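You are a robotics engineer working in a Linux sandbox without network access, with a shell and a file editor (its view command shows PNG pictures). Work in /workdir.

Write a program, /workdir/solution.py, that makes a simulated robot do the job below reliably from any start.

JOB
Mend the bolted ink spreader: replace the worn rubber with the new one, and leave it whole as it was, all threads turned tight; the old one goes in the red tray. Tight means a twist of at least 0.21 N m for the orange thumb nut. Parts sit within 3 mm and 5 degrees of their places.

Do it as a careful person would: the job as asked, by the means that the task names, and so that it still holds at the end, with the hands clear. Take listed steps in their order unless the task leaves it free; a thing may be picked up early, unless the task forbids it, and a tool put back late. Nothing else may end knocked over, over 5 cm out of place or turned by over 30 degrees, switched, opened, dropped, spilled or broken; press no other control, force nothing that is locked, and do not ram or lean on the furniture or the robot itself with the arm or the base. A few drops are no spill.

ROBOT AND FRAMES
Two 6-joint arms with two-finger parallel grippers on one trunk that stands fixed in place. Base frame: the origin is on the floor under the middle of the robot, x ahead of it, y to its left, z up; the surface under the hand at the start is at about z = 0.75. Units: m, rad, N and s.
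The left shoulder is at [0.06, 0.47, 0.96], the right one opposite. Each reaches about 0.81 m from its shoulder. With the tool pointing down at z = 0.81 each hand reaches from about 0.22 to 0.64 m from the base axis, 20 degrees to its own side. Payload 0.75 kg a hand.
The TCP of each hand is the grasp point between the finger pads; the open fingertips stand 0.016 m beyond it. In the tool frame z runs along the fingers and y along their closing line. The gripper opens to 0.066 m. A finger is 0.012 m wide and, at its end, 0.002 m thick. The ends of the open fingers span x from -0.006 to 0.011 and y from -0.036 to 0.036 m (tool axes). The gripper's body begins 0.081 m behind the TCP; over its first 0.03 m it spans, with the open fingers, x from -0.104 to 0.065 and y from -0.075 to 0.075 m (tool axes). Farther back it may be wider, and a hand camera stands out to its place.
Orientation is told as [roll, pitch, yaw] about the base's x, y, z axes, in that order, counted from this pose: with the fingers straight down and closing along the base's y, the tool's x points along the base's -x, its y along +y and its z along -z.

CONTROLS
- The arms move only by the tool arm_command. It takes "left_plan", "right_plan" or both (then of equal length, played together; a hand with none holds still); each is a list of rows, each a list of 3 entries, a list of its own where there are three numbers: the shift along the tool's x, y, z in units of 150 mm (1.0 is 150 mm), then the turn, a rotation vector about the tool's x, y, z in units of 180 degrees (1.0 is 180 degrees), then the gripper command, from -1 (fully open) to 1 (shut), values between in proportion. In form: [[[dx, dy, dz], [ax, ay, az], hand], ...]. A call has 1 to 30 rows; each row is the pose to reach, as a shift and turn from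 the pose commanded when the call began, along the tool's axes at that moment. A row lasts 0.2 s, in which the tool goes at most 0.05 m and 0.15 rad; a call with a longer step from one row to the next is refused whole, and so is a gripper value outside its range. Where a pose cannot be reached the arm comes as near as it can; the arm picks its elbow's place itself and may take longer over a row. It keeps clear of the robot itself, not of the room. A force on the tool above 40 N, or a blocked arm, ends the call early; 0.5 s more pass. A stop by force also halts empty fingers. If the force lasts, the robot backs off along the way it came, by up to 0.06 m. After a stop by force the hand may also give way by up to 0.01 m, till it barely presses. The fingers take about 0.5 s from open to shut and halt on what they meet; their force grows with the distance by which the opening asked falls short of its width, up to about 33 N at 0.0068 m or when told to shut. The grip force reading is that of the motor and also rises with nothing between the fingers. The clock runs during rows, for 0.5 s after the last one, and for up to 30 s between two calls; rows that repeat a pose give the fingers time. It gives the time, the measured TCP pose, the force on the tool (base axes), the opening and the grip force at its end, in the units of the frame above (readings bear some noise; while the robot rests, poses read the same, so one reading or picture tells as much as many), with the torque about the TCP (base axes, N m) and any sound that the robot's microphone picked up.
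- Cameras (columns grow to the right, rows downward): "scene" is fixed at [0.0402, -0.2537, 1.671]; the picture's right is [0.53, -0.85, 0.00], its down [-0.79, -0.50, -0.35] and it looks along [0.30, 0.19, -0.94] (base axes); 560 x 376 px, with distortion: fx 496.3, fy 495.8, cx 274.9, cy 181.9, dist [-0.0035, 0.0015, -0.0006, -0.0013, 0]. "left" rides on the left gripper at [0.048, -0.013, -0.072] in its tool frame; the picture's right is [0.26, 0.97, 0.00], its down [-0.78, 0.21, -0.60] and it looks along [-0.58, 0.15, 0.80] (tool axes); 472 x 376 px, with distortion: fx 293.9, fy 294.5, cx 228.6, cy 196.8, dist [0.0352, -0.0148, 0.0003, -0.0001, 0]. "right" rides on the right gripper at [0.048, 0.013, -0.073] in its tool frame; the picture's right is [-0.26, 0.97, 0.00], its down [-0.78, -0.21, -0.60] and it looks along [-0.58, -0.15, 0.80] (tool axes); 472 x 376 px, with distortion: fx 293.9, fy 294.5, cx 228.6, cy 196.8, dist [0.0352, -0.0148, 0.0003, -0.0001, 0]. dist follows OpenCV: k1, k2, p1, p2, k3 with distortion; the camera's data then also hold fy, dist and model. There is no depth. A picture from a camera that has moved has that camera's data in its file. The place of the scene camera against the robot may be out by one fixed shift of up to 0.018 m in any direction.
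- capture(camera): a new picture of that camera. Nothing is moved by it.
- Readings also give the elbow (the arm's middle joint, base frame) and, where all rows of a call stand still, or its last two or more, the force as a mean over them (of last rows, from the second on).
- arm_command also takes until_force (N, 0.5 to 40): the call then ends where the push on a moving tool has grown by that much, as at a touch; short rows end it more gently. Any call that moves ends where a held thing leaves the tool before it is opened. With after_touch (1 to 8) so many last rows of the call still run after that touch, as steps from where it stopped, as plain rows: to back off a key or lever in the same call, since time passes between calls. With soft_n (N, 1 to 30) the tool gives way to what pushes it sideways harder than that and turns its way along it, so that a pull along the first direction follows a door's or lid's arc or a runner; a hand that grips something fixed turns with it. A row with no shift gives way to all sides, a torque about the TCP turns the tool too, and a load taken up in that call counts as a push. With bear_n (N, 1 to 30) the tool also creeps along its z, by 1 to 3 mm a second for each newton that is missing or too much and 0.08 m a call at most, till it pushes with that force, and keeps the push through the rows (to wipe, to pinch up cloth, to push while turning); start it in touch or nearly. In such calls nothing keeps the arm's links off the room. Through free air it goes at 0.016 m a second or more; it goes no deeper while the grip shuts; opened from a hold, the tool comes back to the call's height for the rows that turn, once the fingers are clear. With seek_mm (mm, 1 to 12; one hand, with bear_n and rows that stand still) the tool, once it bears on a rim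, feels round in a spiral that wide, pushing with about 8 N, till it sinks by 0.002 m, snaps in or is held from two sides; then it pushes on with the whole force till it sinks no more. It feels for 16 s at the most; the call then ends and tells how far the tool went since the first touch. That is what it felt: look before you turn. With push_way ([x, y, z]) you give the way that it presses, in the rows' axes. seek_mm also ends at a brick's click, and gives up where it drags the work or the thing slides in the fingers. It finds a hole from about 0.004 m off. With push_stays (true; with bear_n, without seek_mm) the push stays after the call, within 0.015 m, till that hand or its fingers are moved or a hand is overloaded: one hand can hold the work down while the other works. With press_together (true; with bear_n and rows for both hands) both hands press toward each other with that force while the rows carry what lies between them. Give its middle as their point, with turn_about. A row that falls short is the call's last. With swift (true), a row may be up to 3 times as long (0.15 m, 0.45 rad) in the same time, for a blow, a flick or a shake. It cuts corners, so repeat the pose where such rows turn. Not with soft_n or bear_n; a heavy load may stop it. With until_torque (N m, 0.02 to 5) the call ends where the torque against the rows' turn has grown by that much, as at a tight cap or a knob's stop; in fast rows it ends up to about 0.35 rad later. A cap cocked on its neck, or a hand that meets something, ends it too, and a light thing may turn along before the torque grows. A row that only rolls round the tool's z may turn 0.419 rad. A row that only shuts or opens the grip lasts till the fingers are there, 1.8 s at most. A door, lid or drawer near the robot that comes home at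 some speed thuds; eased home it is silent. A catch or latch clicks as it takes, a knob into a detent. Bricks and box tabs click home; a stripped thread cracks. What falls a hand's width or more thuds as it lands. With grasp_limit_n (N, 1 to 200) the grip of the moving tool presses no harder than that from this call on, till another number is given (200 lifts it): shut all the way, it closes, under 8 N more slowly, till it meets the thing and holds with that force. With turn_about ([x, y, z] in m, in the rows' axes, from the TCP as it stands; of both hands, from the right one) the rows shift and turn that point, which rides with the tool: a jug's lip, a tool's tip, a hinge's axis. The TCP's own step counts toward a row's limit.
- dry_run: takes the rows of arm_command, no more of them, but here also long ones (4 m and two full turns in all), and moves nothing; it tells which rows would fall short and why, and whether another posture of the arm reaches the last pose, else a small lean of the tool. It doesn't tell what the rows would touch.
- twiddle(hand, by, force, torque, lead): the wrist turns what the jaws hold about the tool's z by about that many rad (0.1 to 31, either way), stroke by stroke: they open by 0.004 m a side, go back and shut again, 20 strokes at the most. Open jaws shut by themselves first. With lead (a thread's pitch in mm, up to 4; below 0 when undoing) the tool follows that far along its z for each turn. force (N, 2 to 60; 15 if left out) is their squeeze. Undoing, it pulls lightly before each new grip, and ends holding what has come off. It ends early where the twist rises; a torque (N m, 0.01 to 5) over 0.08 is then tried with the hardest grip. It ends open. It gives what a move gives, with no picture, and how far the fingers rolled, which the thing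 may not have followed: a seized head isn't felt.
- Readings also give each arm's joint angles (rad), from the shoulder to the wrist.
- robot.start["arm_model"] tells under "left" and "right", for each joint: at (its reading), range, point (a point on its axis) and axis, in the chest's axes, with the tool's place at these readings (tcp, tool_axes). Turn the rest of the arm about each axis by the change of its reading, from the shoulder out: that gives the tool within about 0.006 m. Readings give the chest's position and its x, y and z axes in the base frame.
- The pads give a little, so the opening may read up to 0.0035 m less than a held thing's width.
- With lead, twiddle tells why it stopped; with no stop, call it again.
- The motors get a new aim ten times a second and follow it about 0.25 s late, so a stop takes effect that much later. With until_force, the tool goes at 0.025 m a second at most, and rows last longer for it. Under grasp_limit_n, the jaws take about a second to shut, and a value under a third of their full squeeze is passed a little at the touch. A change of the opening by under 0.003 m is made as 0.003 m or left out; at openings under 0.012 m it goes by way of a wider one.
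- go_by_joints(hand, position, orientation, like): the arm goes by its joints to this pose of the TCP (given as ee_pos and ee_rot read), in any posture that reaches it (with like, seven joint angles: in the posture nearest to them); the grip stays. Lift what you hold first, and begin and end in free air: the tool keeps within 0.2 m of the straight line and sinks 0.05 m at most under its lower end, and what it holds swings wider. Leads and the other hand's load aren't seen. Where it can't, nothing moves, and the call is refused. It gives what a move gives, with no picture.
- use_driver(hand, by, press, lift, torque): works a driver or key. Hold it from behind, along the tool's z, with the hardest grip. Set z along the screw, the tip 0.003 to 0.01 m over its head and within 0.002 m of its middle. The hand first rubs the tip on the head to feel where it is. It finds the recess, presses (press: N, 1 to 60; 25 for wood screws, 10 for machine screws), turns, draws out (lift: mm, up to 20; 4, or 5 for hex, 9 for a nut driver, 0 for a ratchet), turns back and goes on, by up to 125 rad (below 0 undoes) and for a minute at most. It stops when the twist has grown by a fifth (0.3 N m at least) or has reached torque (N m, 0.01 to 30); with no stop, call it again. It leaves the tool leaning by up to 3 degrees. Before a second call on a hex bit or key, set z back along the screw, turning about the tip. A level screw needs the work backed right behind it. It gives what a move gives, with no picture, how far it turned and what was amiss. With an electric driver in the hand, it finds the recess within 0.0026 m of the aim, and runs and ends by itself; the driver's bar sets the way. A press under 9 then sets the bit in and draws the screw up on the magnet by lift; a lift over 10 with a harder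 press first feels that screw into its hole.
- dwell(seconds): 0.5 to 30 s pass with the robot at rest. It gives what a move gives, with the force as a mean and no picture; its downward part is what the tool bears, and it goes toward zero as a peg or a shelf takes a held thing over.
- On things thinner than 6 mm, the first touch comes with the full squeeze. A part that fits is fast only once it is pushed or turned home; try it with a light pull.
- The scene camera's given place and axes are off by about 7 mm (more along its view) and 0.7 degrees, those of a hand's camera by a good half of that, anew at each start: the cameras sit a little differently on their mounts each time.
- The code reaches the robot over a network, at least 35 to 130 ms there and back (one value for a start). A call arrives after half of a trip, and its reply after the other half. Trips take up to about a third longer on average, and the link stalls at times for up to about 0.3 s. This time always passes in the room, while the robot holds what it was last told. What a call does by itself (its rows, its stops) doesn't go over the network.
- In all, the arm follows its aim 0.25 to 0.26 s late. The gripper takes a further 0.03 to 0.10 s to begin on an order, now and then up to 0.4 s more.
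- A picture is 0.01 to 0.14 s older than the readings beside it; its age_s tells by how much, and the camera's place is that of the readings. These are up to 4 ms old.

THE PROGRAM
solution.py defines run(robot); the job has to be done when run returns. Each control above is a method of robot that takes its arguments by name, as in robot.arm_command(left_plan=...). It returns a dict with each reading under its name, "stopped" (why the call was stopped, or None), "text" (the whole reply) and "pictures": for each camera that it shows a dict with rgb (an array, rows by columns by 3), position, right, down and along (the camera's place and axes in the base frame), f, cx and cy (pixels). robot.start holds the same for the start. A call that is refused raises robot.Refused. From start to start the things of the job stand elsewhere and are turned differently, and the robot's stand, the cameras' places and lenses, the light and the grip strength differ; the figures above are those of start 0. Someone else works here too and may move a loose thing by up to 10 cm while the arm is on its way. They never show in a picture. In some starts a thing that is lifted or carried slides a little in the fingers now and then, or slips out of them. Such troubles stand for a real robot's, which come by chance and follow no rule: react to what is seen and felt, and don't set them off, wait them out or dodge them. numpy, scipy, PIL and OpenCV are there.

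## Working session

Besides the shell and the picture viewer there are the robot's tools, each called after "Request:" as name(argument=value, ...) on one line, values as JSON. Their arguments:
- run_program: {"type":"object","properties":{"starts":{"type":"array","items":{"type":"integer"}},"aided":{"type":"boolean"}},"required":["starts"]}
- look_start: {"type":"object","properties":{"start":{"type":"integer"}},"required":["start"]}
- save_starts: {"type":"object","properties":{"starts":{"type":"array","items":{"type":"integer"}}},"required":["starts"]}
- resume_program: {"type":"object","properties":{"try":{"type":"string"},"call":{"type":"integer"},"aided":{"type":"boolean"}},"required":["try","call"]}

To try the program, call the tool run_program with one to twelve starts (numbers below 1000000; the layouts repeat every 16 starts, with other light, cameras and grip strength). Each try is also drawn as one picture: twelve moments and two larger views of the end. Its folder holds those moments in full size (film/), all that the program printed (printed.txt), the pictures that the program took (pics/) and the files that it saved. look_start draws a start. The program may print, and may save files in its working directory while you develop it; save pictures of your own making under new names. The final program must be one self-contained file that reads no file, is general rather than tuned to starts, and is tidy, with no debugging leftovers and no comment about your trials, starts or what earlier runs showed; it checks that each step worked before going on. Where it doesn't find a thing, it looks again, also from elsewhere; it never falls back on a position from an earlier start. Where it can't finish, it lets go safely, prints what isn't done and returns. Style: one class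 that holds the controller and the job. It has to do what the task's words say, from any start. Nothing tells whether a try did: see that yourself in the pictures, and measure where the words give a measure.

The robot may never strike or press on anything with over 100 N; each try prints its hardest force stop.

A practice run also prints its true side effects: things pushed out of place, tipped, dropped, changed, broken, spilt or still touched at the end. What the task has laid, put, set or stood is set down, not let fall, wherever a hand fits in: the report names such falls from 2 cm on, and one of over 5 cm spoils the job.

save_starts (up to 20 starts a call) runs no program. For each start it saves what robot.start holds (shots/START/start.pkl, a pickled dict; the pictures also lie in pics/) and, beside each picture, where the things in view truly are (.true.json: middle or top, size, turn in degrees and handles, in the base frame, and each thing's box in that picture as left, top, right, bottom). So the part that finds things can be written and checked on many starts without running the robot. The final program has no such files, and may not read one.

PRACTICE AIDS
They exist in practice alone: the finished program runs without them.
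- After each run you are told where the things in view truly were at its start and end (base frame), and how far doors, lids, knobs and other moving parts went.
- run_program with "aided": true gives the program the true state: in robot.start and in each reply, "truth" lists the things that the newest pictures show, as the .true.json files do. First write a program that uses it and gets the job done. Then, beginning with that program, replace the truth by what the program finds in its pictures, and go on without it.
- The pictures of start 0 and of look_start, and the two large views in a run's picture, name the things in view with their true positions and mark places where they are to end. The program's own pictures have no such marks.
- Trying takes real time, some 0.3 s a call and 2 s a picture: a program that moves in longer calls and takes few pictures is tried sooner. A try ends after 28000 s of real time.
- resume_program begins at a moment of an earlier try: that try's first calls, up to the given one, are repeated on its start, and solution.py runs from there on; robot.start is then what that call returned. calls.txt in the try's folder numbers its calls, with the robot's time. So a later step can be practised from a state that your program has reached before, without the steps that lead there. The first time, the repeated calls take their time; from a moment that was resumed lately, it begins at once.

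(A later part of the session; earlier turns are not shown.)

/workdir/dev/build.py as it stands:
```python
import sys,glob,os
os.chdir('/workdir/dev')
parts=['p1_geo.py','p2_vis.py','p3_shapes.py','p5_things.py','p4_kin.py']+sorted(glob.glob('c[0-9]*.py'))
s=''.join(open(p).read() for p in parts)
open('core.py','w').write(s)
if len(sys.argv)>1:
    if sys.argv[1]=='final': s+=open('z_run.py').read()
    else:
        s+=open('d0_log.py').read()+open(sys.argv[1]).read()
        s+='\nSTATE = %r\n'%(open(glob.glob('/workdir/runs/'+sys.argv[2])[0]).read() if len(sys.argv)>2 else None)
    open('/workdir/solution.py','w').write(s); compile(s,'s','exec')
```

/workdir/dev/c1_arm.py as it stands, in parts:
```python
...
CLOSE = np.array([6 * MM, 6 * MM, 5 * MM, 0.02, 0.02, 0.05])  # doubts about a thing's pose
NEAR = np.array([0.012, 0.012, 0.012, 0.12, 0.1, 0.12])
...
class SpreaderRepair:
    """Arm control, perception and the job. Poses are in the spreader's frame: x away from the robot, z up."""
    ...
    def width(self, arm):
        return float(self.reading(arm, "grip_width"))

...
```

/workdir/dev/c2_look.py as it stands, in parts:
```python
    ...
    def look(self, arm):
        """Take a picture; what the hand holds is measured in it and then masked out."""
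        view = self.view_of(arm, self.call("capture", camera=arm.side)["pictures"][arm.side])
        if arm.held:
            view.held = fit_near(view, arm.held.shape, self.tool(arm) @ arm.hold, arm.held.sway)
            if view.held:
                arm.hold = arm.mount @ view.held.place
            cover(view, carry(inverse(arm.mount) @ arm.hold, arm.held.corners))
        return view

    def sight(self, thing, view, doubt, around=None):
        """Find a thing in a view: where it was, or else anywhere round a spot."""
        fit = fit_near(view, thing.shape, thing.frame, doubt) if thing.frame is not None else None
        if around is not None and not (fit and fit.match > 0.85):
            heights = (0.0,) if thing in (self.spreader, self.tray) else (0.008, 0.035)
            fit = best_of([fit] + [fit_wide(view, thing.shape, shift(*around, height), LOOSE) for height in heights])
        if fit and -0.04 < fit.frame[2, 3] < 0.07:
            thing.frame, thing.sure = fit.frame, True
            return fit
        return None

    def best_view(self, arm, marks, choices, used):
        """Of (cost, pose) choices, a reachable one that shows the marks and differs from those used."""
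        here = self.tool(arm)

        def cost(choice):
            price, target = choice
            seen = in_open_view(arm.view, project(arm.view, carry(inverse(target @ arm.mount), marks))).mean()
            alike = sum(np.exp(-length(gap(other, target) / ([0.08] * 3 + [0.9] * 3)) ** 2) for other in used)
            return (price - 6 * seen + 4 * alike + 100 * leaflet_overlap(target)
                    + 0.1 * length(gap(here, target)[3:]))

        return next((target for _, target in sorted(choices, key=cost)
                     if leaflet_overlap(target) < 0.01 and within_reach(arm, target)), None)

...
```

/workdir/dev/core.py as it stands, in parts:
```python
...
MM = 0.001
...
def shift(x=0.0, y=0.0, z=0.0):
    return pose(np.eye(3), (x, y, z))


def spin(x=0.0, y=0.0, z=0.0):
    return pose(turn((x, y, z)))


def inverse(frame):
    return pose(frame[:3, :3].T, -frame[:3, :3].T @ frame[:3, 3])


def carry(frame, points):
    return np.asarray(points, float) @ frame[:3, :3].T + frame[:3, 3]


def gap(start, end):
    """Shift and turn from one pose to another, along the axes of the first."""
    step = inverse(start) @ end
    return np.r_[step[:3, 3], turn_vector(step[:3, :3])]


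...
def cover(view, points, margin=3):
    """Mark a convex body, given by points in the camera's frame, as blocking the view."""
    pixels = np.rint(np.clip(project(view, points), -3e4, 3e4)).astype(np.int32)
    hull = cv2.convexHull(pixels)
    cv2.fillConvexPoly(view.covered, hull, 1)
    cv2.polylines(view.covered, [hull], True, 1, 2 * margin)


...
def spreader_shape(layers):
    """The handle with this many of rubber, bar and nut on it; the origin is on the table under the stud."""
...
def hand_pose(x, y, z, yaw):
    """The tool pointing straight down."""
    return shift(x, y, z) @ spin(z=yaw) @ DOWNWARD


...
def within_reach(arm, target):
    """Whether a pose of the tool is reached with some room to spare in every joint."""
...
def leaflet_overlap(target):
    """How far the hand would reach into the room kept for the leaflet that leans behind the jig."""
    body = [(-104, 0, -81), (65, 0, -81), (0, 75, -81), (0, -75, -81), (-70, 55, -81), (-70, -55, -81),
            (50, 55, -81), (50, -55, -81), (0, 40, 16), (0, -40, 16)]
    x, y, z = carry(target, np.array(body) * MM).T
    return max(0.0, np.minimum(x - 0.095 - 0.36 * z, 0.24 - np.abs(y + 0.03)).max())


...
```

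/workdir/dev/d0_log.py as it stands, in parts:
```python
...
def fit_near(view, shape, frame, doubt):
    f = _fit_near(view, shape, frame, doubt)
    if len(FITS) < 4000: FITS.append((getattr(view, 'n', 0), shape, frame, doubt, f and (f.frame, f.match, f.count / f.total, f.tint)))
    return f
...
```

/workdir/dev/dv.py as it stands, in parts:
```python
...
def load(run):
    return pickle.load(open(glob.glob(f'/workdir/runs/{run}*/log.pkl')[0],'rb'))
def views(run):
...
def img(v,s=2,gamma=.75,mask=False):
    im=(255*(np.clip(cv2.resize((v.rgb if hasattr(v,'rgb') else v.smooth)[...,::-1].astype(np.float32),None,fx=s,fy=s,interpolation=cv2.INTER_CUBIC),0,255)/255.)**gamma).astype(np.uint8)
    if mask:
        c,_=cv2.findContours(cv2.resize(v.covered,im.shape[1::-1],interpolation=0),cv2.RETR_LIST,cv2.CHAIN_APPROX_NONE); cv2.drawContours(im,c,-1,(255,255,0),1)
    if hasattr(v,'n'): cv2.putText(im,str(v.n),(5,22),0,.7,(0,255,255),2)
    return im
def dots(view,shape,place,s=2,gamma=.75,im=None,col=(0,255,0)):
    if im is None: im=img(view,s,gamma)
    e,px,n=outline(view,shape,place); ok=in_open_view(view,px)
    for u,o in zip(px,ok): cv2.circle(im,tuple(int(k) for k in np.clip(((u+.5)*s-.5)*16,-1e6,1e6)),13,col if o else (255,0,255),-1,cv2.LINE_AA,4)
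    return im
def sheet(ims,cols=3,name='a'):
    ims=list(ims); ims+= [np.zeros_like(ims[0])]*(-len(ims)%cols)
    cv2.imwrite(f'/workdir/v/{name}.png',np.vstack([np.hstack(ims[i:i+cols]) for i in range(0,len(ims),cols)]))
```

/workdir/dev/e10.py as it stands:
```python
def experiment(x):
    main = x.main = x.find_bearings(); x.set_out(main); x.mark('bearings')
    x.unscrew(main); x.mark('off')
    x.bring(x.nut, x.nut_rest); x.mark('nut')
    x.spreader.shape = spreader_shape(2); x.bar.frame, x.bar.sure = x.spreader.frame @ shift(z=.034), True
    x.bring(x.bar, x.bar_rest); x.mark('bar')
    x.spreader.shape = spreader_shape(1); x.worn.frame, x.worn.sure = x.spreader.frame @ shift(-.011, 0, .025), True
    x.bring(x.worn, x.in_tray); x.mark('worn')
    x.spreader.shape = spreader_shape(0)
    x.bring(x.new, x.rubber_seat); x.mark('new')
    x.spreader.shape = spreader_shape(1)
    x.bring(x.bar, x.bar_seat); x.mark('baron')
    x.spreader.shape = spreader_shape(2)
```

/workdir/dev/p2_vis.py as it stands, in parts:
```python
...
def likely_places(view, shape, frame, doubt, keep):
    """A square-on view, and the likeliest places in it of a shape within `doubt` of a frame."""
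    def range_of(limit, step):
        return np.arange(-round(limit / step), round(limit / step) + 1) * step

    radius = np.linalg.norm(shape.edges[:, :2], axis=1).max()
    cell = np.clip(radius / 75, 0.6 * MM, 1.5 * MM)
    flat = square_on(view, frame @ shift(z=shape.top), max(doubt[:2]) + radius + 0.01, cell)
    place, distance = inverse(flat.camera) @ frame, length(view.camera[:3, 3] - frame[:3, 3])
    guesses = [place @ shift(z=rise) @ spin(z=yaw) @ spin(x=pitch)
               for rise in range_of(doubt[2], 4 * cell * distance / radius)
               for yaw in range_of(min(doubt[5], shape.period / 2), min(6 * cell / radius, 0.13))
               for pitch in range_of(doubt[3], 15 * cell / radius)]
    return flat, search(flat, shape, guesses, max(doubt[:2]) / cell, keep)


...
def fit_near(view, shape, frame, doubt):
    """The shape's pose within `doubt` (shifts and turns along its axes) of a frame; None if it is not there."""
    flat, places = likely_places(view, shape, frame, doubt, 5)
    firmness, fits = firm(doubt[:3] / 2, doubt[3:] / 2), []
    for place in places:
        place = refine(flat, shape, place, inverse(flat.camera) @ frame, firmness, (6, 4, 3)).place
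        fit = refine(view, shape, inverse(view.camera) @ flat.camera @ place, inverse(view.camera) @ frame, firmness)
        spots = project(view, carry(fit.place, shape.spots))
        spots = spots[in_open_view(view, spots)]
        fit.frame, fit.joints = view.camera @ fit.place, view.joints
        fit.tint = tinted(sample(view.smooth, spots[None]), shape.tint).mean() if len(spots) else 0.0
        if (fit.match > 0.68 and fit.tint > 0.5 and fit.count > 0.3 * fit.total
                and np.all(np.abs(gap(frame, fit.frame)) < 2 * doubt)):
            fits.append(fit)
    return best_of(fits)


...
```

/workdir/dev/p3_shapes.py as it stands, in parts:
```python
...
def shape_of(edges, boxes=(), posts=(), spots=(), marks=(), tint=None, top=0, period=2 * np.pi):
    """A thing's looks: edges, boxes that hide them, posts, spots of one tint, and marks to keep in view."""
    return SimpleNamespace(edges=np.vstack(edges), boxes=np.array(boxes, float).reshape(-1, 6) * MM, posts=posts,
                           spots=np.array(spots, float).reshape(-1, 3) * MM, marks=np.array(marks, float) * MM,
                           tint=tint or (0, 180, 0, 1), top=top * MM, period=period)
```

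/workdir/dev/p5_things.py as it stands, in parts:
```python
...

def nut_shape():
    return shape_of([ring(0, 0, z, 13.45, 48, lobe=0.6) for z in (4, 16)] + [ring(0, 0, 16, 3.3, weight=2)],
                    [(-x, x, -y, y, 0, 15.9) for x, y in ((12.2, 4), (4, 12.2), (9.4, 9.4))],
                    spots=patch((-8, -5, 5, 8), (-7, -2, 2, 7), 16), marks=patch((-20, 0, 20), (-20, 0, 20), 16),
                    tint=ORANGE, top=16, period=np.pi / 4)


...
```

```bash
cd /workdir/dev; cat > t18.py <<'E'
from dv import *
import time
class R: pass
r=R(); r.start=pickle.load(open(f'../shots/0/start.pkl','rb')); x=SpreaderRepair(r)
V=views('010'); J=shift(.3999,-.1115,.7503)@spin(z=-.0136)
ims=[]
def T(n,shape,frame,doubt,held=None,tag=''):
    v=V[n]
    if held is not None: cover(v,carry(held[1],held[0].corners))
    t=time.time(); f=fit_near(v,shape,frame,doubt)
    print(n,tag,'%.2fs'%(time.time()-t),*(['%.2f %.2f %.2f'%(f.match,f.count/f.total,f.tint),gap(frame,f.frame)*1000,np.sqrt(np.diag(np.linalg.inv(f.firmness)))*1000] if f else ['NONE']))
    ims.append(dots(v,shape,f.place if f else inverse(v.camera)@frame,s=1,im=img(v,1,mask=True)))
    return f
tool=lambda n:V[n].camera@inverse(V[n].mount)
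hold=lambda th,yaw=np.pi/2:inverse(hand_pose(0,0,th.tips+.016,yaw))
T(68,x.nut.shape,tool(68)@hold(x.nut),x.nut.sway,tag='nut held')
T(73,x.nut.shape,J@shift(-.1,-.075),NEAR,tag='nut parked')
T(75,x.bar.shape,J@shift(z=.034),NEAR,tag='bar on')
T(75,spreader_shape(2),J,CLOSE,tag='sp2')
T(81,x.bar.shape,J@shift(z=.034),CLOSE,tag='bar between')
f=T(87,x.bar.shape,tool(87)@hold(x.bar),x.bar.sway,tag='bar held')
T(87,spreader_shape(1),J,CLOSE,(x.bar,f.place),tag='sp1 w bar')
T(94,x.bar.shape,J@shift(-.1,.025),NEAR,tag='bar parked')
T(97,x.worn.shape,J@shift(-.011,0,.025),NEAR,tag='rubber on')
T(103,x.worn.shape,J@shift(-.011,0,.025),CLOSE,tag='rubber between')
for n in (107,109,111):
    f=T(n,x.worn.shape,tool(n)@hold(x.worn),x.worn.sway,tag='rubber held')
    if n==109: T(109,spreader_shape(0),J,CLOSE,(x.worn,f.place),tag='sp0 w rubber')
T(122,x.worn.shape,J@shift(-.1,.025,.01),NEAR,tag='rubber on bar')
for n in sorted(V):
    if n>123: T(n,spreader_shape(0),J,CLOSE,tag='sp0')
sheet(ims[:16],4)
E
python3 t18.py
```

```text
68 nut held 0.05s 0.99 0.71 1.00 [   0.21   -0.9     1.06    4.01   -1.76 -332.51] [ 0.14  0.23  0.27  7.32  9.26 14.92]
73 nut parked 0.06s NONE
75 bar on 0.15s 0.93 0.84 1.00 [-0.13  0.06  0.18  4.46  2.57  2.31] [ 0.2   0.13  0.32  4.54 17.97  1.18]
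75 sp2 0.11s 0.88 0.64 0.89 [-0.26  0.19  0.17  2.58  3.53  1.86] [0.21 0.16 0.21 2.75 5.08 1.02]
81 bar between 0.10s 0.89 0.76 1.00 [-0.33  0.37  0.22  5.62  2.57  3.62] [0.1  0.08 0.17 2.7  7.66 0.98]
87 bar held 0.10s 0.94 0.63 1.00 [ 0.11  0.02 -0.79  4.65 -0.84  2.07] [ 0.13  0.09  0.18  2.63 11.64  1.11]
87 sp1 w bar 0.09s NONE
94 bar parked 0.11s 0.98 0.87 1.00 [ 2.1  -0.23  0.88  4.2   2.71 -0.85] [ 0.24  0.15  0.42  5.89 21.77  1.42]
97 rubber on 0.14s 0.82 0.71 0.97 [-0.26 -0.28  0.1   6.04  6.94  4.59] [0.09 0.1  0.24 3.25 8.81 1.17]
103 rubber between 0.09s 0.70 0.58 0.96 [-0.05 -0.24  0.14  6.02  3.3   4.18] [0.05 0.07 0.13 2.02 5.13 1.05]
107 rubber held 0.10s NONE
109 rubber held 0.10s 0.72 0.53 1.00 [-0.57 -0.8   0.56  2.99 10.9   4.93] [0.09 0.06 0.18 2.65 6.96 1.49]
109 sp0 w rubber 0.08s 0.97 0.38 1.00 [-0.08 -0.09 -0.18 -0.13  0.92 -4.16] [0.34 0.14 0.26 3.34 7.45 4.11]
111 rubber held 0.10s NONE
122 rubber on bar 0.12s 0.97 0.93 1.00 [  1.04   0.21   0.81   4.88   6.14 -45.56] [0.1  0.07 0.21 2.86 8.3  1.18]
125 sp0 0.10s 0.92 0.79 0.92 [-0.04 -0.03  0.19 -1.56 -0.3  -5.65] [0.13 0.17 0.26 2.86 3.63 1.18]
127 sp0 0.10s 0.93 0.93 0.91 [ 0.5   0.58 -0.58  0.84 -3.11 -5.6 ] [0.16 0.17 0.31 3.36 4.33 1.21]
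129 sp0 0.11s 0.89 0.82 1.00 [-0.31  0.21  0.09 -0.41  0.39 -5.56] [0.16 0.06 0.14 1.91 4.56 1.23]
131 sp0 0.09s 0.94 0.74 1.00 [-0.41  0.16 -0.7  -0.33 -0.42 -4.45] [0.17 0.09 0.23 2.76 4.56 1.46]
133 sp0 0.09s 0.90 0.60 1.00 [-0.63  0.09  0.09  2.44  1.46 -5.24] [0.29 0.14 0.27 3.08 6.71 2.91]
135 sp0 0.10s 0.88 0.76 1.00 [-0.22  0.61 -0.05  1.44 -2.54 -5.64] [0.14 0.18 0.26 2.97 3.28 1.41]
137 sp0 0.07s 0.89 0.89 1.00 [-1.17  0.2   0.05  0.18 -1.67 -5.38] [0.18 0.22 0.31 3.26 4.27 1.62]
140 sp0 0.10s 0.88 0.82 0.71 [-0.4   0.53 -0.56  4.11  7.54 -5.06] [0.13 0.07 0.15 2.53 3.83 1.53]
```

View /workdir/v/a.png

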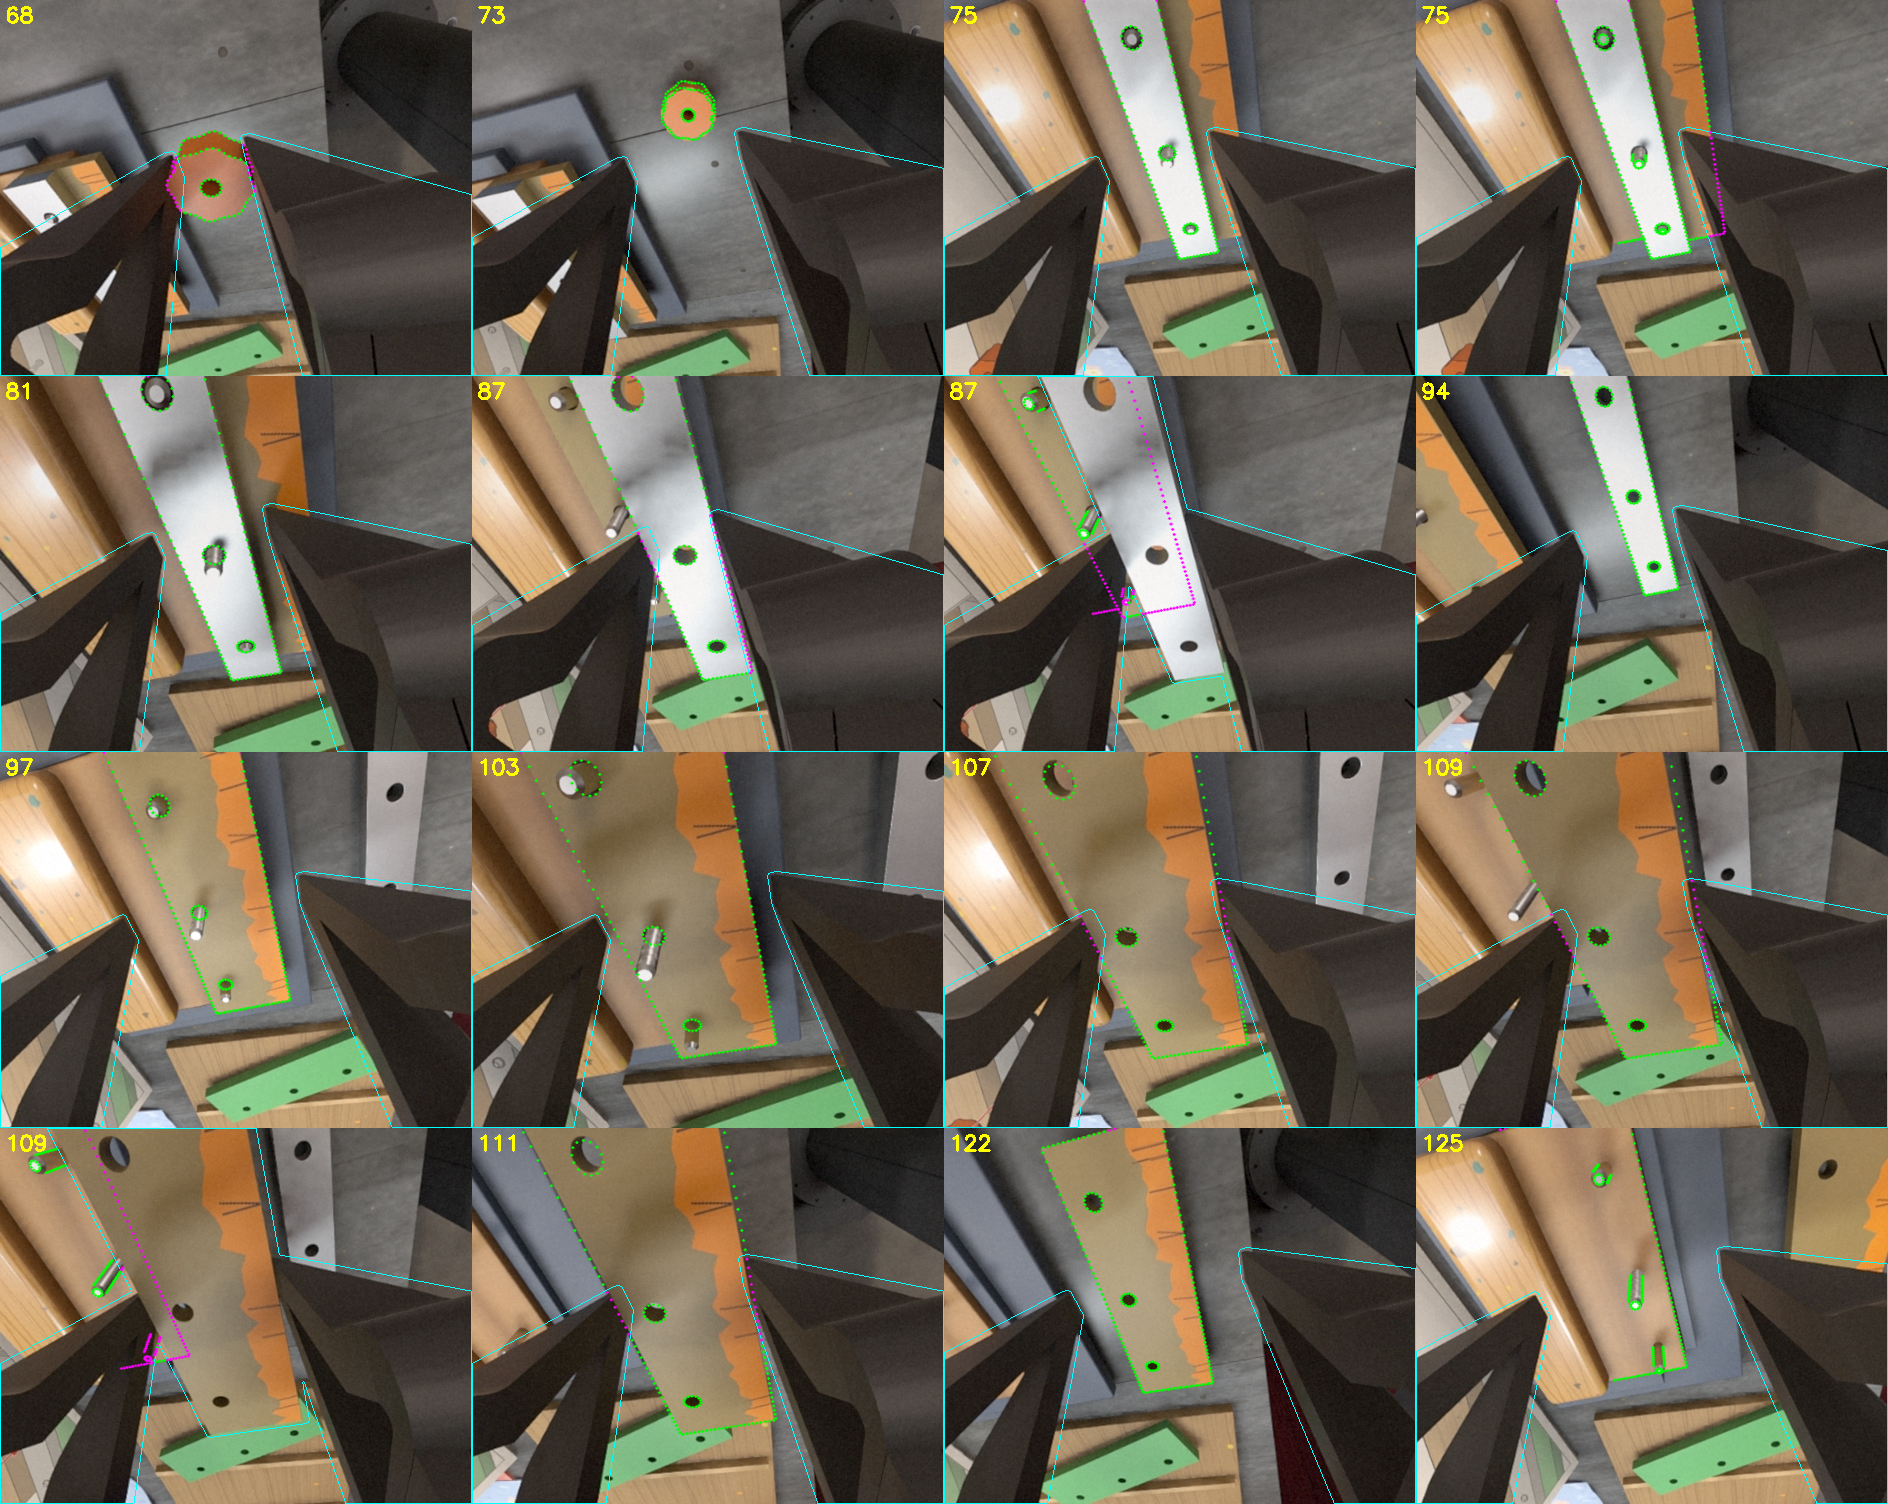

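```bash
cd /workdir/dev; python3 - <<'E'
s=open('p2_vis.py').read()
s=s.replace('''    radius = np.linalg.norm(shape.edges[:, :2], axis=1).max()
    cell''','''    radius = shape.radius
    cell''')
s=s.replace('''    flat, places = likely_places(view, shape, frame, doubt, 5)
    firmness''','''    doubt = np.r_[doubt[:5], max(doubt[5], 5 * MM / shape.radius)]
    flat, places = likely_places(view, shape, frame, doubt, 5)
    firmness''')
s=s.replace("fit.count > 0.3 * fit.total","fit.count > (0.15 if doubt[1] < 0.01 else 0.3) * fit.total")
open('p2_vis.py','w').write(s)
s=open('p3_shapes.py').read()
s=s.replace('''    return SimpleNamespace(edges=np.vstack(edges), boxes=np.array(boxes, float).reshape(-1, 6) * MM, posts=posts,''','''    edges = np.vstack(edges)
    return SimpleNamespace(edges=edges, boxes=np.array(boxes, float).reshape(-1, 6) * MM, posts=posts,''')
s=s.replace('''top=top * MM, period=period)''','''top=top * MM, period=period,
                           radius=np.linalg.norm(edges[:, :2], axis=1).max())''')
open('p3_shapes.py','w').write(s)
s=open('p5_things.py').read()
s=s.replace('''def nut_shape():''','''def squeezed(rubber, width):
    """A rubber's shape as the grip narrows it, its holes staying where they are."""
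    edges = rubber.edges.copy()
    edges[:, 0] = 0.011 + (edges[:, 0] - 0.011) * width / 0.046
    return SimpleNamespace(**{**vars(rubber), "edges": edges, "boxes": np.zeros((0, 6))})


def nut_shape():''')
open('p5_things.py','w').write(s)
E
python3 build.py; cat >> t18.py <<'E'
for n in (107,109,111):
  for w in (42.5,43,43.5,44,44.5,45):
    T(n,squeezed(x.worn.shape,w*MM),tool(n)@hold(x.worn),x.worn.sway,tag='w%.1f'%w)
E
python3 t18.py | sed -n '1,14p;24,50p'
```

```text
68 nut held 0.06s 0.99 0.71 1.00 [   0.21   -0.9     1.06    4.01   -1.76 -332.51] [ 0.14  0.23  0.27  7.32  9.26 14.92]
73 nut parked 0.07s 0.90 0.90 1.00 [  -0.12   -0.09    0.86    5.82    2.69 -335.72] [ 0.23  0.28  0.61 12.7  15.98 17.24]
75 bar on 0.16s 0.93 0.84 1.00 [-0.13  0.06  0.18  4.46  2.57  2.31] [ 0.2   0.13  0.32  4.54 17.97  1.18]
75 sp2 0.11s 0.88 0.64 0.89 [-0.26  0.19  0.17  2.58  3.53  1.86] [0.21 0.16 0.21 2.75 5.08 1.02]
81 bar between 0.08s 0.89 0.76 1.00 [-0.33  0.37  0.21  5.62  2.56  3.63] [0.1  0.08 0.17 2.7  7.67 0.98]
87 bar held 0.09s 0.94 0.63 1.00 [ 0.11  0.02 -0.79  4.65 -0.87  2.08] [ 0.13  0.09  0.18  2.63 11.64  1.11]
87 sp1 w bar 0.09s 0.79 0.29 0.92 [ 0.12 -0.22  0.5   5.33 -4.79  4.28] [0.27 0.2  0.29 3.85 5.45 3.17]
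94 bar parked 0.12s 0.98 0.87 1.00 [ 2.1  -0.23  0.88  4.2   2.71 -0.85] [ 0.24  0.15  0.42  5.89 21.77  1.42]
97 rubber on 0.15s 0.82 0.71 0.97 [-0.26 -0.28  0.1   6.04  6.94  4.59] [0.09 0.1  0.24 3.25 8.81 1.17]
103 rubber between 0.09s 0.70 0.58 0.96 [-0.05 -0.24  0.14  6.03  3.28  4.19] [0.05 0.07 0.13 2.02 5.13 1.05]
107 rubber held 0.10s NONE
109 rubber held 0.10s 0.72 0.53 1.00 [-0.57 -0.8   0.56  2.99 10.86  4.94] [0.09 0.06 0.18 2.65 6.96 1.49]
109 sp0 w rubber 0.08s 0.97 0.38 1.00 [-0.08 -0.09 -0.18 -0.15  0.98 -4.18] [0.34 0.14 0.26 3.34 7.45 4.13]
111 rubber held 0.10s NONE
107 w42.5 0.10s NONE
107 w43.0 0.09s NONE
107 w43.5 0.10s 0.72 0.55 1.00 [-0.66 -0.99  1.17 -4.85 -0.52 -0.09] [0.07 0.06 0.14 2.45 7.18 1.17]
107 w44.0 0.09s 0.77 0.59 1.00 [-0.44 -0.84  0.69  1.65  2.79  1.77] [0.07 0.05 0.13 2.29 6.75 1.06]
107 w44.5 0.10s 0.72 0.55 1.00 [-0.2  -0.53  0.07  8.5   5.49  3.47] [0.07 0.07 0.15 2.46 6.86 1.16]
107 w45.0 0.09s NONE
109 w42.5 0.07s NONE
109 w43.0 0.07s NONE
109 w43.5 0.07s NONE
109 w44.0 0.07s NONE
109 w44.5 0.07s NONE
109 w45.0 0.07s NONE
111 w42.5 0.10s NONE
111 w43.0 0.10s 0.73 0.57 1.00 [ -0.74  -0.95   1.62 -14.51  -5.02  -5.86] [0.08 0.05 0.16 2.16 7.36 1.21]
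111 w43.5 0.10s 0.84 0.64 1.00 [-0.59 -0.93  1.03 -4.27 -3.55 -0.54] [0.07 0.05 0.14 2.   6.74 1.09]
111 w44.0 0.10s 0.89 0.69 1.00 [-0.4  -0.8   0.55  2.71  0.86  1.8 ] [0.06 0.05 0.13 1.91 6.38 0.98]
111 w44.5 0.10s 0.84 0.64 1.00 [-0.18 -0.52 -0.03  9.17  6.46  3.51] [0.07 0.07 0.15 2.04 6.54 1.08]
111 w45.0 0.10s 0.72 0.55 1.00 [ 0.03 -0.08 -0.74 16.11  8.83  7.24] [0.08 0.13 0.17 2.19 6.79 1.27]
```

```bash
cd /workdir/dev; python3 - <<'E'
s=open('p5_things.py').read()
a=s.index('def squeezed'); b=s.index('def nut_shape')
s=s[:a]+'''def squeezed(rubber, width):
    """A rubber's shape as a grip narrows it."""
    return SimpleNamespace(**{**vars(rubber), "edges": rubber.edges * np.r_[width / 0.046, np.ones(6)]})


'''+s[b:]
open('p5_things.py','w').write(s)
s=open('p2_vis.py').read()
s=s.replace('''        if (fit.match > 0.68 and fit.tint > 0.5 and fit.count > (0.15 if doubt[1] < 0.01 else 0.3) * fit.total
''','''        if (fit.match > least_match and fit.tint > 0.5 and fit.count > least_share * fit.total
''')
s=s.replace('''    flat, places = likely_places(view, shape, frame, doubt, 5)
''','''    least_match, least_share = (0.55, 0.15) if doubt[1] < 0.01 else (0.68, 0.3)
    flat, places = likely_places(view, shape, frame, doubt, 5)
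''')
open('p2_vis.py','w').write(s)
s=open('c2_look.py').read()
s=s.replace('''            view.held = fit_near(view, arm.held.shape, self.tool(arm) @ arm.hold, arm.held.sway)
''','''            shape = arm.held.shape
            if arm.held is self.worn or arm.held is self.new:
                shape = squeezed(shape, self.width(arm) + 0.6 * MM)
            view.held = fit_near(view, shape, self.tool(arm) @ arm.hold, arm.held.sway)
''')
s=s.replace('''        fit = fit_near(view, thing.shape, thing.frame, doubt) if thing.frame is not None else None
''','''        fit = None
        if thing.frame is not None:
            fit = fit_near(view, thing.shape, thing.frame, doubt) or fit_near(view, thing.shape, thing.frame, CLOSE)
''')
s=s.replace("if thing in (self.spreader, self.tray) else","if thing is self.spreader or thing is self.tray else")
s=s.replace('''                     if leaflet_overlap(target) < 0.01 and within_reach(arm, target)), None)''','''                     if leaflet_overlap(target) < 0.01 and (inverse(arm.base) @ target)[0, 3] > 0.22
                     and within_reach(arm, target)), None)''')
open('c2_look.py','w').write(s)
E
python3 build.py e10.py
```

```text
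(no output)
```

Request:
run_program(starts=[2,6], aided=true)

```text
start 2: the program ran to its end; ended at 377 s after 201 calls; force stops 0; side effects: none; picture: runs/011_start2/film.png
truly, at the start (base frame, m): new rubber middle [0.263, 0.303, 0.77], turned 101.0 degrees; clamp bar middle [0.355, -0.01, 0.789], turned -90.0 degrees; orange thumb nut middle [0.355, -0.01, 0.802], turned -90.0 degrees; worn rubber middle [0.344, -0.01, 0.779], turned -90.0 degrees; red tray top [0.352, -0.236, 0.754], turned -86.0 degrees; spares board middle [0.346, 0.233, 0.758], turned -91.0 degrees; red tray middle [0.352, -0.236, 0.764], turned -86.0 degrees; spreader handle middle [0.386, -0.01, 0.783], turned -90.0 degrees; spreader jig middle [0.375, -0.01, 0.762], turned -90.0 degrees; spreader leaflet middle [0.566, -0.042, 0.883], turned -91.0 degrees; foam offcut middle [0.585, 0.244, 0.752], its own corners [[0.508, 0.325, 0.752], [0.495, 0.182, 0.752], [0.659, 0.187, 0.752], [0.676, 0.284, 0.752]], 100% lying open; flowered cloth middle [0.593, 0.312, 0.753], its own corners [[0.485, 0.425, 0.753], [0.475, 0.222, 0.751], [0.689, 0.28, 0.756], [0.665, 0.372, 0.752]], 100% lying open; cloth scrap middle [0.476, 0.408, 0.751], its own corners [[0.449, 0.454, 0.751], [0.454, 0.391, 0.751], [0.493, 0.364, 0.751], [0.513, 0.424, 0.751]], 100% lying open; rubber band middle [0.409, -0.431, 0.751], turned -90.0 degrees; cord offcut middle [0.461, -0.432, 0.752]; jar lid middle [0.514, -0.476, 0.813], turned -90.0 degrees
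truly, at the end (base frame, m): new rubber middle [0.344, -0.01, 0.779], turned -90.0 degrees; clamp bar middle [0.355, -0.011, 0.789], turned -90.0 degrees; orange thumb nut middle [0.255, 0.066, 0.758], turned -95.0 degrees; worn rubber middle [0.357, -0.237, 0.758], turned -176.0 degrees; red tray top [0.352, -0.24, 0.754], turned -86.0 degrees; spreader handle middle [0.385, -0.011, 0.783], turned -90.0 degrees; spreader jig middle [0.375, -0.01, 0.762], turned -90.0 degrees; spreader leaflet middle [0.566, -0.042, 0.883], turned -91.0 degrees; red tray middle [0.352, -0.24, 0.764], turned -86.0 degrees; spares board middle [0.346, 0.233, 0.758], turned -91.0 degrees; rubber band middle [0.409, -0.431, 0.751], turned -90.0 degrees; masking tape wad middle [0.382, -0.565, 0.758], turned -115.0 degrees; rubber band middle [0.43, -0.505, 0.754], turned -90.0 degrees; bottle cap middle [0.504, -0.603, 0.89], turned -162.0 degrees; jar lid middle [0.514, -0.476, 0.813], turned -90.0 degrees; rubber band middle [0.432, -0.501, 0.752], turned -90.0 degrees
182 the clamp bar does not go over the posts
calls 201 clock 376.8 real 990

start 6: the program ran to its end; ended at 540 s after 313 calls; force stops 0; side effects: none; picture: runs/011_start6/film.png
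truly, at the start (base frame, m): new rubber middle [0.343, 0.328, 0.771], turned -124.0 degrees; clamp bar middle [0.355, 0.04, 0.789], turned -90.0 degrees; orange thumb nut middle [0.355, 0.04, 0.802], turned -90.0 degrees; worn rubber middle [0.344, 0.04, 0.779], turned -90.0 degrees; red tray top [0.33, -0.185, 0.754], turned -81.0 degrees; red tray middle [0.33, -0.185, 0.764], turned -81.0 degrees; spreader handle middle [0.386, 0.04, 0.783], turned -90.0 degrees; spreader jig middle [0.375, 0.04, 0.762], turned -90.0 degrees; spreader leaflet middle [0.585, 0.01, 0.883], turned -90.0 degrees; spares board middle [0.352, 0.289, 0.758], turned -88.0 degrees; rubber band middle [0.409, -0.381, 0.751], turned -90.0 degrees; cord offcut middle [0.461, -0.382, 0.752]; foam offcut middle [0.585, 0.294, 0.752], its own corners [[0.508, 0.375, 0.752], [0.495, 0.232, 0.752], [0.659, 0.237, 0.752], [0.676, 0.334, 0.752]], 100% lying open; jar lid middle [0.514, -0.426, 0.813], turned -90.0 degrees; flowered cloth middle [0.593, 0.362, 0.753], its own corners [[0.485, 0.475, 0.753], [0.475, 0.272, 0.751], [0.689, 0.33, 0.756], [0.665, 0.422, 0.752]], 100% lying open; cloth scrap middle [0.476, 0.458, 0.751], its own corners [[0.449, 0.504, 0.751], [0.454, 0.441, 0.751], [0.493, 0.414, 0.751], [0.513, 0.474, 0.751]], 100% lying open
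truly, at the end (base frame, m): new rubber middle [0.332, 0.042, 0.787], turned -91.0 degrees; clamp bar middle [0.344, 0.041, 0.796], turned -91.0 degrees; orange thumb nut middle [0.254, 0.116, 0.758], turned -96.0 degrees; worn rubber middle [0.333, -0.185, 0.758], turned -171.0 degrees; red tray top [0.33, -0.184, 0.754], turned -81.0 degrees; spreader handle middle [0.374, 0.04, 0.788], turned -91.0 degrees; spreader jig middle [0.375, 0.04, 0.762], turned -90.0 degrees; spreader leaflet middle [0.585, 0.01, 0.883], turned -90.0 degrees; red tray middle [0.33, -0.184, 0.764], turned -81.0 degrees; bottle cap middle [0.504, -0.553, 0.89], turned -162.0 degrees; masking tape wad middle [0.382, -0.515, 0.758], turned -115.0 degrees; cardboard sheet middle [0.325, -0.54, 0.752], turned -90.0 degrees; spares board middle [0.352, 0.289, 0.758], turned -88.0 degrees; rubber band middle [0.409, -0.381, 0.751], turned -90.0 degrees; rubber band middle [0.43, -0.455, 0.754], turned -90.0 degrees; rubber band middle [0.432, -0.451, 0.752], turned -90.0 degrees
175 the spreader is not seen
188 the new rubber does not go over the posts
203 the new rubber does not go over the posts
216 the spreader is not seen
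229 the new rubber does not go over the posts
244 the new rubber does not go over the posts
290 the clamp bar does not go over the posts
calls 313 clock 539.9 real 1402
```

```bash
cd /workdir; sed 's/array//g' runs/011_start2/dev.txt | cut -c1-190 | grep -v "move\|shut" | head -150
```

```text
[3 25s]   sight spreader 0.94 0.92 1.00 [-3.28  2.19  0.31] [ 1.26 -2.84  0.14] err [-4.96  1.51  2.1 ] tilt 0
[5 30s]   sight spreader 0.90 0.88 0.91 [ 0.1  -2.23 -0.69] [-0.17 -0.07  0.05] err [ 0.06 -2.1  -0.36] tilt 0
[7 34s]   sight spreader 0.92 0.90 0.83 [ 0.32  0.41 -0.07] [ 0.25  0.26 -0.08] err [0.47 0.23 0.09] tilt 0
[7 34s] BEARINGS right offsets [  0.    11.97 -21.47  30.72  54.19   2.39] fingers 0.95 S [344.12  -2.56 749.57] -1.9
[10 45s]   sight spreader 0.96 0.80 1.00 [-12.06 -18.04   3.94] [-3.07  2.36  1.49] err [-10.75 -15.47   2.87] tilt 0
[12 50s]   sight spreader 0.93 0.87 1.00 [-1.98  0.69  0.18] [0.55 0.37 0.06] err [-1.77  0.4   0.28] tilt 0
[15 59s]   sight spreader 0.92 0.88 1.00 [-0.09  0.61 -0.6 ] [0.13 0.25 0.05] err [ 0.06  0.56 -0.43] tilt 0
[15 59s] BEARINGS left offsets [  0.     2.05  -2.09 -64.86  17.57 -25.27] fingers 0.96 S [362.15  -1.21 751.74] -1.2
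[15 59s] MARK bearings
[17 61s]   sight spreader 0.93 0.64 1.00 [ 0.01 -0.29 -0.44] [ 0.    0.35 -0.05] err [ 0.21 -0.32 -0.32] tilt 0
[22 68s] settle x2 l [-0.33 -0.07  1.5  -0.24  1.41 -5.05] q6 2.75 F [-2.4  5.6 -0.2] M [-0.07 -0.1   0.03] w 38.0 0.0
[26 78s] settle x0 l [ 0.04 -0.06  0.04 -2.06 -0.63 -0.  ] q6 2.73 F [ 1.8 -2.3 -0.1] M [-0.02  0.01 -0.01] w 38.2 0.0
[33 92s] settle x3 l [ 0.2  -0.77 -0.53 -5.15 -0.75  0.61] q6 2.74 F [-0.1 -0.1 -1.1] M [ 0.03 -0.02  0.  ] w 37.6 0.1
[37 101s] settle x0 l [ 0.16 -0.7  -1.4  -5.29 -2.4  -0.01] q6 2.74 F [-0.5 -0.2 -0.4] M [ 0.   -0.06 -0.05] w 38.3 0.0
[45 117s] settle x4 l [-0.21  0.44 -0.21  2.42  1.74 -1.46] q6 2.74 F [ 2.1 -2.6  0.1] M [0.08 0.15 0.02] w 38.3 0.0
[49 127s] settle x0 l [-0.53  0.55 -0.71  4.44  0.91 -0.01] q6 2.74 F [-0.4  1.1  0. ] M [-0.1  -0.01  0.02] w 38.3 0.0
[53 137s] settle x0 l [-0.28  0.33 -0.84  3.41  0.05 -0.  ] q6 2.74 F [ 1.1 -1.7  0.6] M [ 0.1   0.09 -0.02] w 38.3 0.1
[57 147s] settle x0 l [-0.15  0.51 -0.9   1.83  1.33 -0.  ] q6 2.75 F [-1.5  2.4 -0.2] M [-0.07 -0.07  0.  ] w 38.3 0.1
[62 156s]   held thumb nut 0.97 0.70 [-0.48  0.09 17.45] up [  0.11  -0.16 -57.3 ] err [-0.22 -0.87  0.25] tilt 1
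[62 156s] MARK off
[64 158s]   held thumb nut 0.92 0.66 [-0.41  0.11 17.37] up [  0.06  -0.24 -57.3 ] err [-0.14 -1.19  0.41] tilt 1
[67 163s] settle x1 l [ 0.02 -0.12 -1.58 -0.33  2.38  3.19] q6 -2.99 F [ 2.1 -2.8 -0.1] M [ 0.11 -0.02 -0.04] w 25.4 12.2
[71 168s]   sight thumb nut 0.93 0.93 1.00 [-100.22   75.42    0.44] [0.55 0.06 0.11] err [-0.21 -0.65  0.44] tilt 0
[71 168s] MARK nut
[71 168s] PLAN clamp bar -> bench ('left', ([ 0. ,  3. , 17.5]), ([ 0.,  0., -1.]), ([-0., -1.,  0.]), 0.0)
[73 170s]   sight clamp bar 0.93 0.81 1.00 [-0.25  0.29 33.98] [ 0.51 -0.5  -0.07] err [-0.29 -0.76 -0.02] tilt 0
[75 174s] settle x0 l [ 0.02 -0.98  0.33 -1.27 -1.69 -2.44] q6 -2.62 F [ 3.  -4.2  0.6] M [0.09 0.1  0.01] w 40.3 0.0
[78 178s] settle x2 l [-0.79 -0.13 -0.51 -1.69  4.37  0.55] q6 -2.62 F [ 1.9 -1.4  0.2] M [0.09 0.07 0.01] w 40.3 0.0
[79 178s]   sight clamp bar 0.92 0.66 1.00 [-0.44 -0.22 34.  ] [ 0.49 -0.46 -0.12] err [-0.48 -1.26 -0.  ] tilt 0
[83 184s]   held clamp bar 0.94 0.59 [ 3.24 -0.01 16.88] up [ -0.06  -0.05 -57.3 ] err [-0.35 -0.38 -0.18] tilt 0
[85 186s]   held clamp bar 0.94 0.59 [ 3.1  -0.02 17.11] up [  0.05   0.21 -57.3 ] err [-0.45 -0.61  0.2 ] tilt 0
[88 191s] settle x1 l [-0.64  0.2   0.91 -1.92 -0.9  -1.53] q6 -2.80 F [ 0.8 -2.2 -0.5] M [0.11 0.01 0.01] w 23.6 32.6
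[93 198s]   sight clamp bar 0.99 0.70 1.00 [-100.05  -24.57    0.3 ] [ 0.26 -0.3   0.36] err [-0.08 -0.6   0.3 ] tilt 0
[93 198s] MARK bar
[97 211s]   sight red tray 0.85 0.69 1.00 [   6.32 -217.71  -13.23] [2.69 1.29 4.02] err [  9.66   7.65 -13.25] tilt 0
[97 211s] PLAN worn rubber -> red tray ('right', ([ 0. ,  3. , 17.5]), ([ 0.,  0., -1.]), ([-0., -1.,  0.]), -1.57)
[99 214s]   sight worn rubber 0.82 0.71 1.00 [-11.45   0.71  25.15] [ 0.17 -0.16  0.07] err [ 0.54 -0.31  0.65] tilt 0
[102 221s] settle x1 r [ 1.04  0.21 -1.12  2.51  0.4   3.22] q6 -0.57 F [-0.7 -1.9 -0.3] M [ 0.06 -0.11  0.01] w 61.9 0.2
[106 227s] settle x3 r [ 0.47  0.85 -0.6   5.99 -5.31  2.07] q6 -0.56 F [ 2.6  4.6 -1. ] M [-0.11  0.04 -0.01] w 61.9 0.1
[107 227s]   sight worn rubber 0.73 0.61 1.00 [-11.38   0.9   25.  ] [ 0.13 -0.31  0.07] err [ 0.6  -0.11  0.5 ] tilt 0
[111 232s]   held worn rubber 0.84 0.66 [ 3.42 -0.11 16.89] up [ -0.4    0.12 -57.3 ] err [-0.04  0.22  0.26] tilt 0
[113 236s]   held worn rubber 0.91 0.71 [ 3.52 -0.11 16.91] up [ -0.39   0.37 -57.3 ] err [-3.88  2.76  1.06] tilt 4
[113 236s]   sight red tray 0.78 0.25 1.00 [  -3.33 -223.54   -4.86] [2.54 0.89 4.49] err [-0.09  1.85 -4.88] tilt 0
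[117 243s] settle x2 r [-0.22  0.14  0.1  -2.47  0.84 -0.6 ] q6 0.50 F [ 1.3  0.5 -0.4] M [-0.08  0.08  0.  ] w 43.7 32.7
[122 250s]   sight worn rubber 0.96 0.75 1.00 [  -0.89 -227.08    4.94] [  0.41  -0.17 -85.9 ] err [-2.91 -0.09  1.44] tilt 0
[122 250s] MARK worn
[124 254s]   sight new rubber NONE
[128 267s]   sight new rubber 1.00 0.46 1.00 [-92.39 313.34  14.32] [   1.22    7.58 -168.64] err [-0.41 -0.06 -1.2 ] tilt 5
[128 267s] PLAN new rubber -> spreader ('left', ([ 0. ,  3. , 17.5]), ([ 0.,  0., -1.]), ([-0., -1.,  0.]), 0.0)
[130 272s]   sight new rubber 0.99 0.69 1.00 [-92.39 313.28  15.1 ] [   0.93    7.54 -168.65] err [-0.4  -0.12 -0.42] tilt 5
[133 277s] settle x1 l [-0.69  0.66 -0.35  0.07  2.35 -1.2 ] q6 0.51 F [ 0.5  0.4 -1.6] M [-0.04 -0.08 -0.04] w 61.6 0.0
[136 281s] settle x2 l [ 0.36 -0.58  0.35  0.2   0.87 -0.46] q6 0.50 F [0.3 0.1 0.1] M [ 0.04  0.02 -0.03] w 61.6 0.1
[137 281s]   sight new rubber 0.98 0.68 1.00 [-92.82 312.66  14.91] [   0.76    7.33 -168.81] err [-0.82 -0.73 -0.6 ] tilt 5
[140 286s]   held new rubber 0.97 0.61 [ 2.96 -0.02 17.98] up [  0.14   0.56 -57.3 ] err [-0.43  0.01 -0.9 ] tilt 5
[143 294s]   held new rubber 0.97 0.61 [ 2.96 -0.05 17.92] up [  0.14   0.55 -57.3 ] err [-0.3   0.01 -0.12] tilt 1
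[143 294s]   sight spreader 0.94 0.34 1.00 [-1.23 -1.15  0.68] [-0.11  0.4  -0.27] err [-0.   -0.23  0.76] tilt 0
[149 303s] settle x4 l [-0.33 -0.01 -0.27  0.28  3.21 -2.62] q6 -2.62 F [-3.1  5.5 -0.2] M [-0.12 -0.05  0.02] w 43.7 32.7
[156 314s]   sight new rubber 0.86 0.59 1.00 [-11.74  -0.06  25.02] [-0.04  0.16 -0.31] err [-0.72 -0.06  0.52] tilt 0
[156 314s] MARK new
[156 314s] PLAN clamp bar -> spreader ('left', ([ 0. ,  3. , 17.5]), ([ 0.,  0., -1.]), ([-0., -1.,  0.]), 0.0)
[158 316s]   sight clamp bar 0.99 0.87 1.00 [-99.99 -24.64   0.62] [ 0.16 -0.72  0.33] err [-0.05 -0.65  0.62] tilt 0
[161 321s] settle x1 l [ 0.24  1.19  0.4   1.29 -0.11  1.05] q6 -2.82 F [-0.9  1.7  0.6] M [-0.05 -0.04  0.02] w 39.8 0.1
[165 327s] settle x3 l [-0.68  0.48 -1.08  1.35  1.87  0.93] q6 -2.82 F [ 2.3 -5.5 -1.2] M [0.06 0.01 0.02] w 39.8 0.1
[166 327s]   sight clamp bar 0.98 0.70 1.00 [-100.54  -24.97    0.48] [ 0.3  -0.54  0.3 ] err [-0.58 -1.    0.48] tilt 0
[169 331s]   held clamp bar 0.93 0.59 [ 3.72 -0.03 16.68] up [  0.1   -0.01 -57.3 ] err [ 0.08 -0.71  0.33] tilt 1
[171 334s]   held clamp bar 0.92 0.58 [ 3.82 -0.02 16.5 ] up [ -0.03  -0.08 -57.3 ] err [ 0.   -0.5  -0.18] tilt 2
[171 334s]   sight spreader 0.88 0.40 1.00 [-0.47 -1.06  0.57] [ 0.46 -0.05 -0.4 ] err [ 0.5  -0.54  0.9 ] tilt 0
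[181 348s] settle x8 l [ 0.46 -0.63  0.35 -2.38 -2.84 -0.73] q6 -2.61 F [-3.6  4.2 -1.1] M [-0.13 -0.05  0.03] w 23.6 33.0
[182 350s] TROUBLE the clamp bar does not go over the posts
[186 355s]   held clamp bar 0.92 0.58 [ 3.77  0.   16.59] up [  0.02  -0.04 -57.3 ] err [-0.03  0.06  0.06] tilt 1
[186 355s]   sight spreader 0.87 0.39 1.00 [-0.45 -0.88  0.58] [ 0.61 -0.2  -0.35] err [ 0.43 -0.43  0.98] tilt 0
[194 367s] settle x6 l [ 0.41 -0.27  0.42 -0.75 -1.85 -0.02] q6 -2.62 F [-1.   2.1  0.1] M [ 0.07 -0.02 -0.04] w 23.6 32.6
[201 377s]   sight clamp bar 0.91 0.64 1.00 [-0.33 -1.2  33.79] [ 0.54 -0.92 -0.45] err [-0.41 -0.25 -0.21] tilt 0
[201 377s] MARK baron
```

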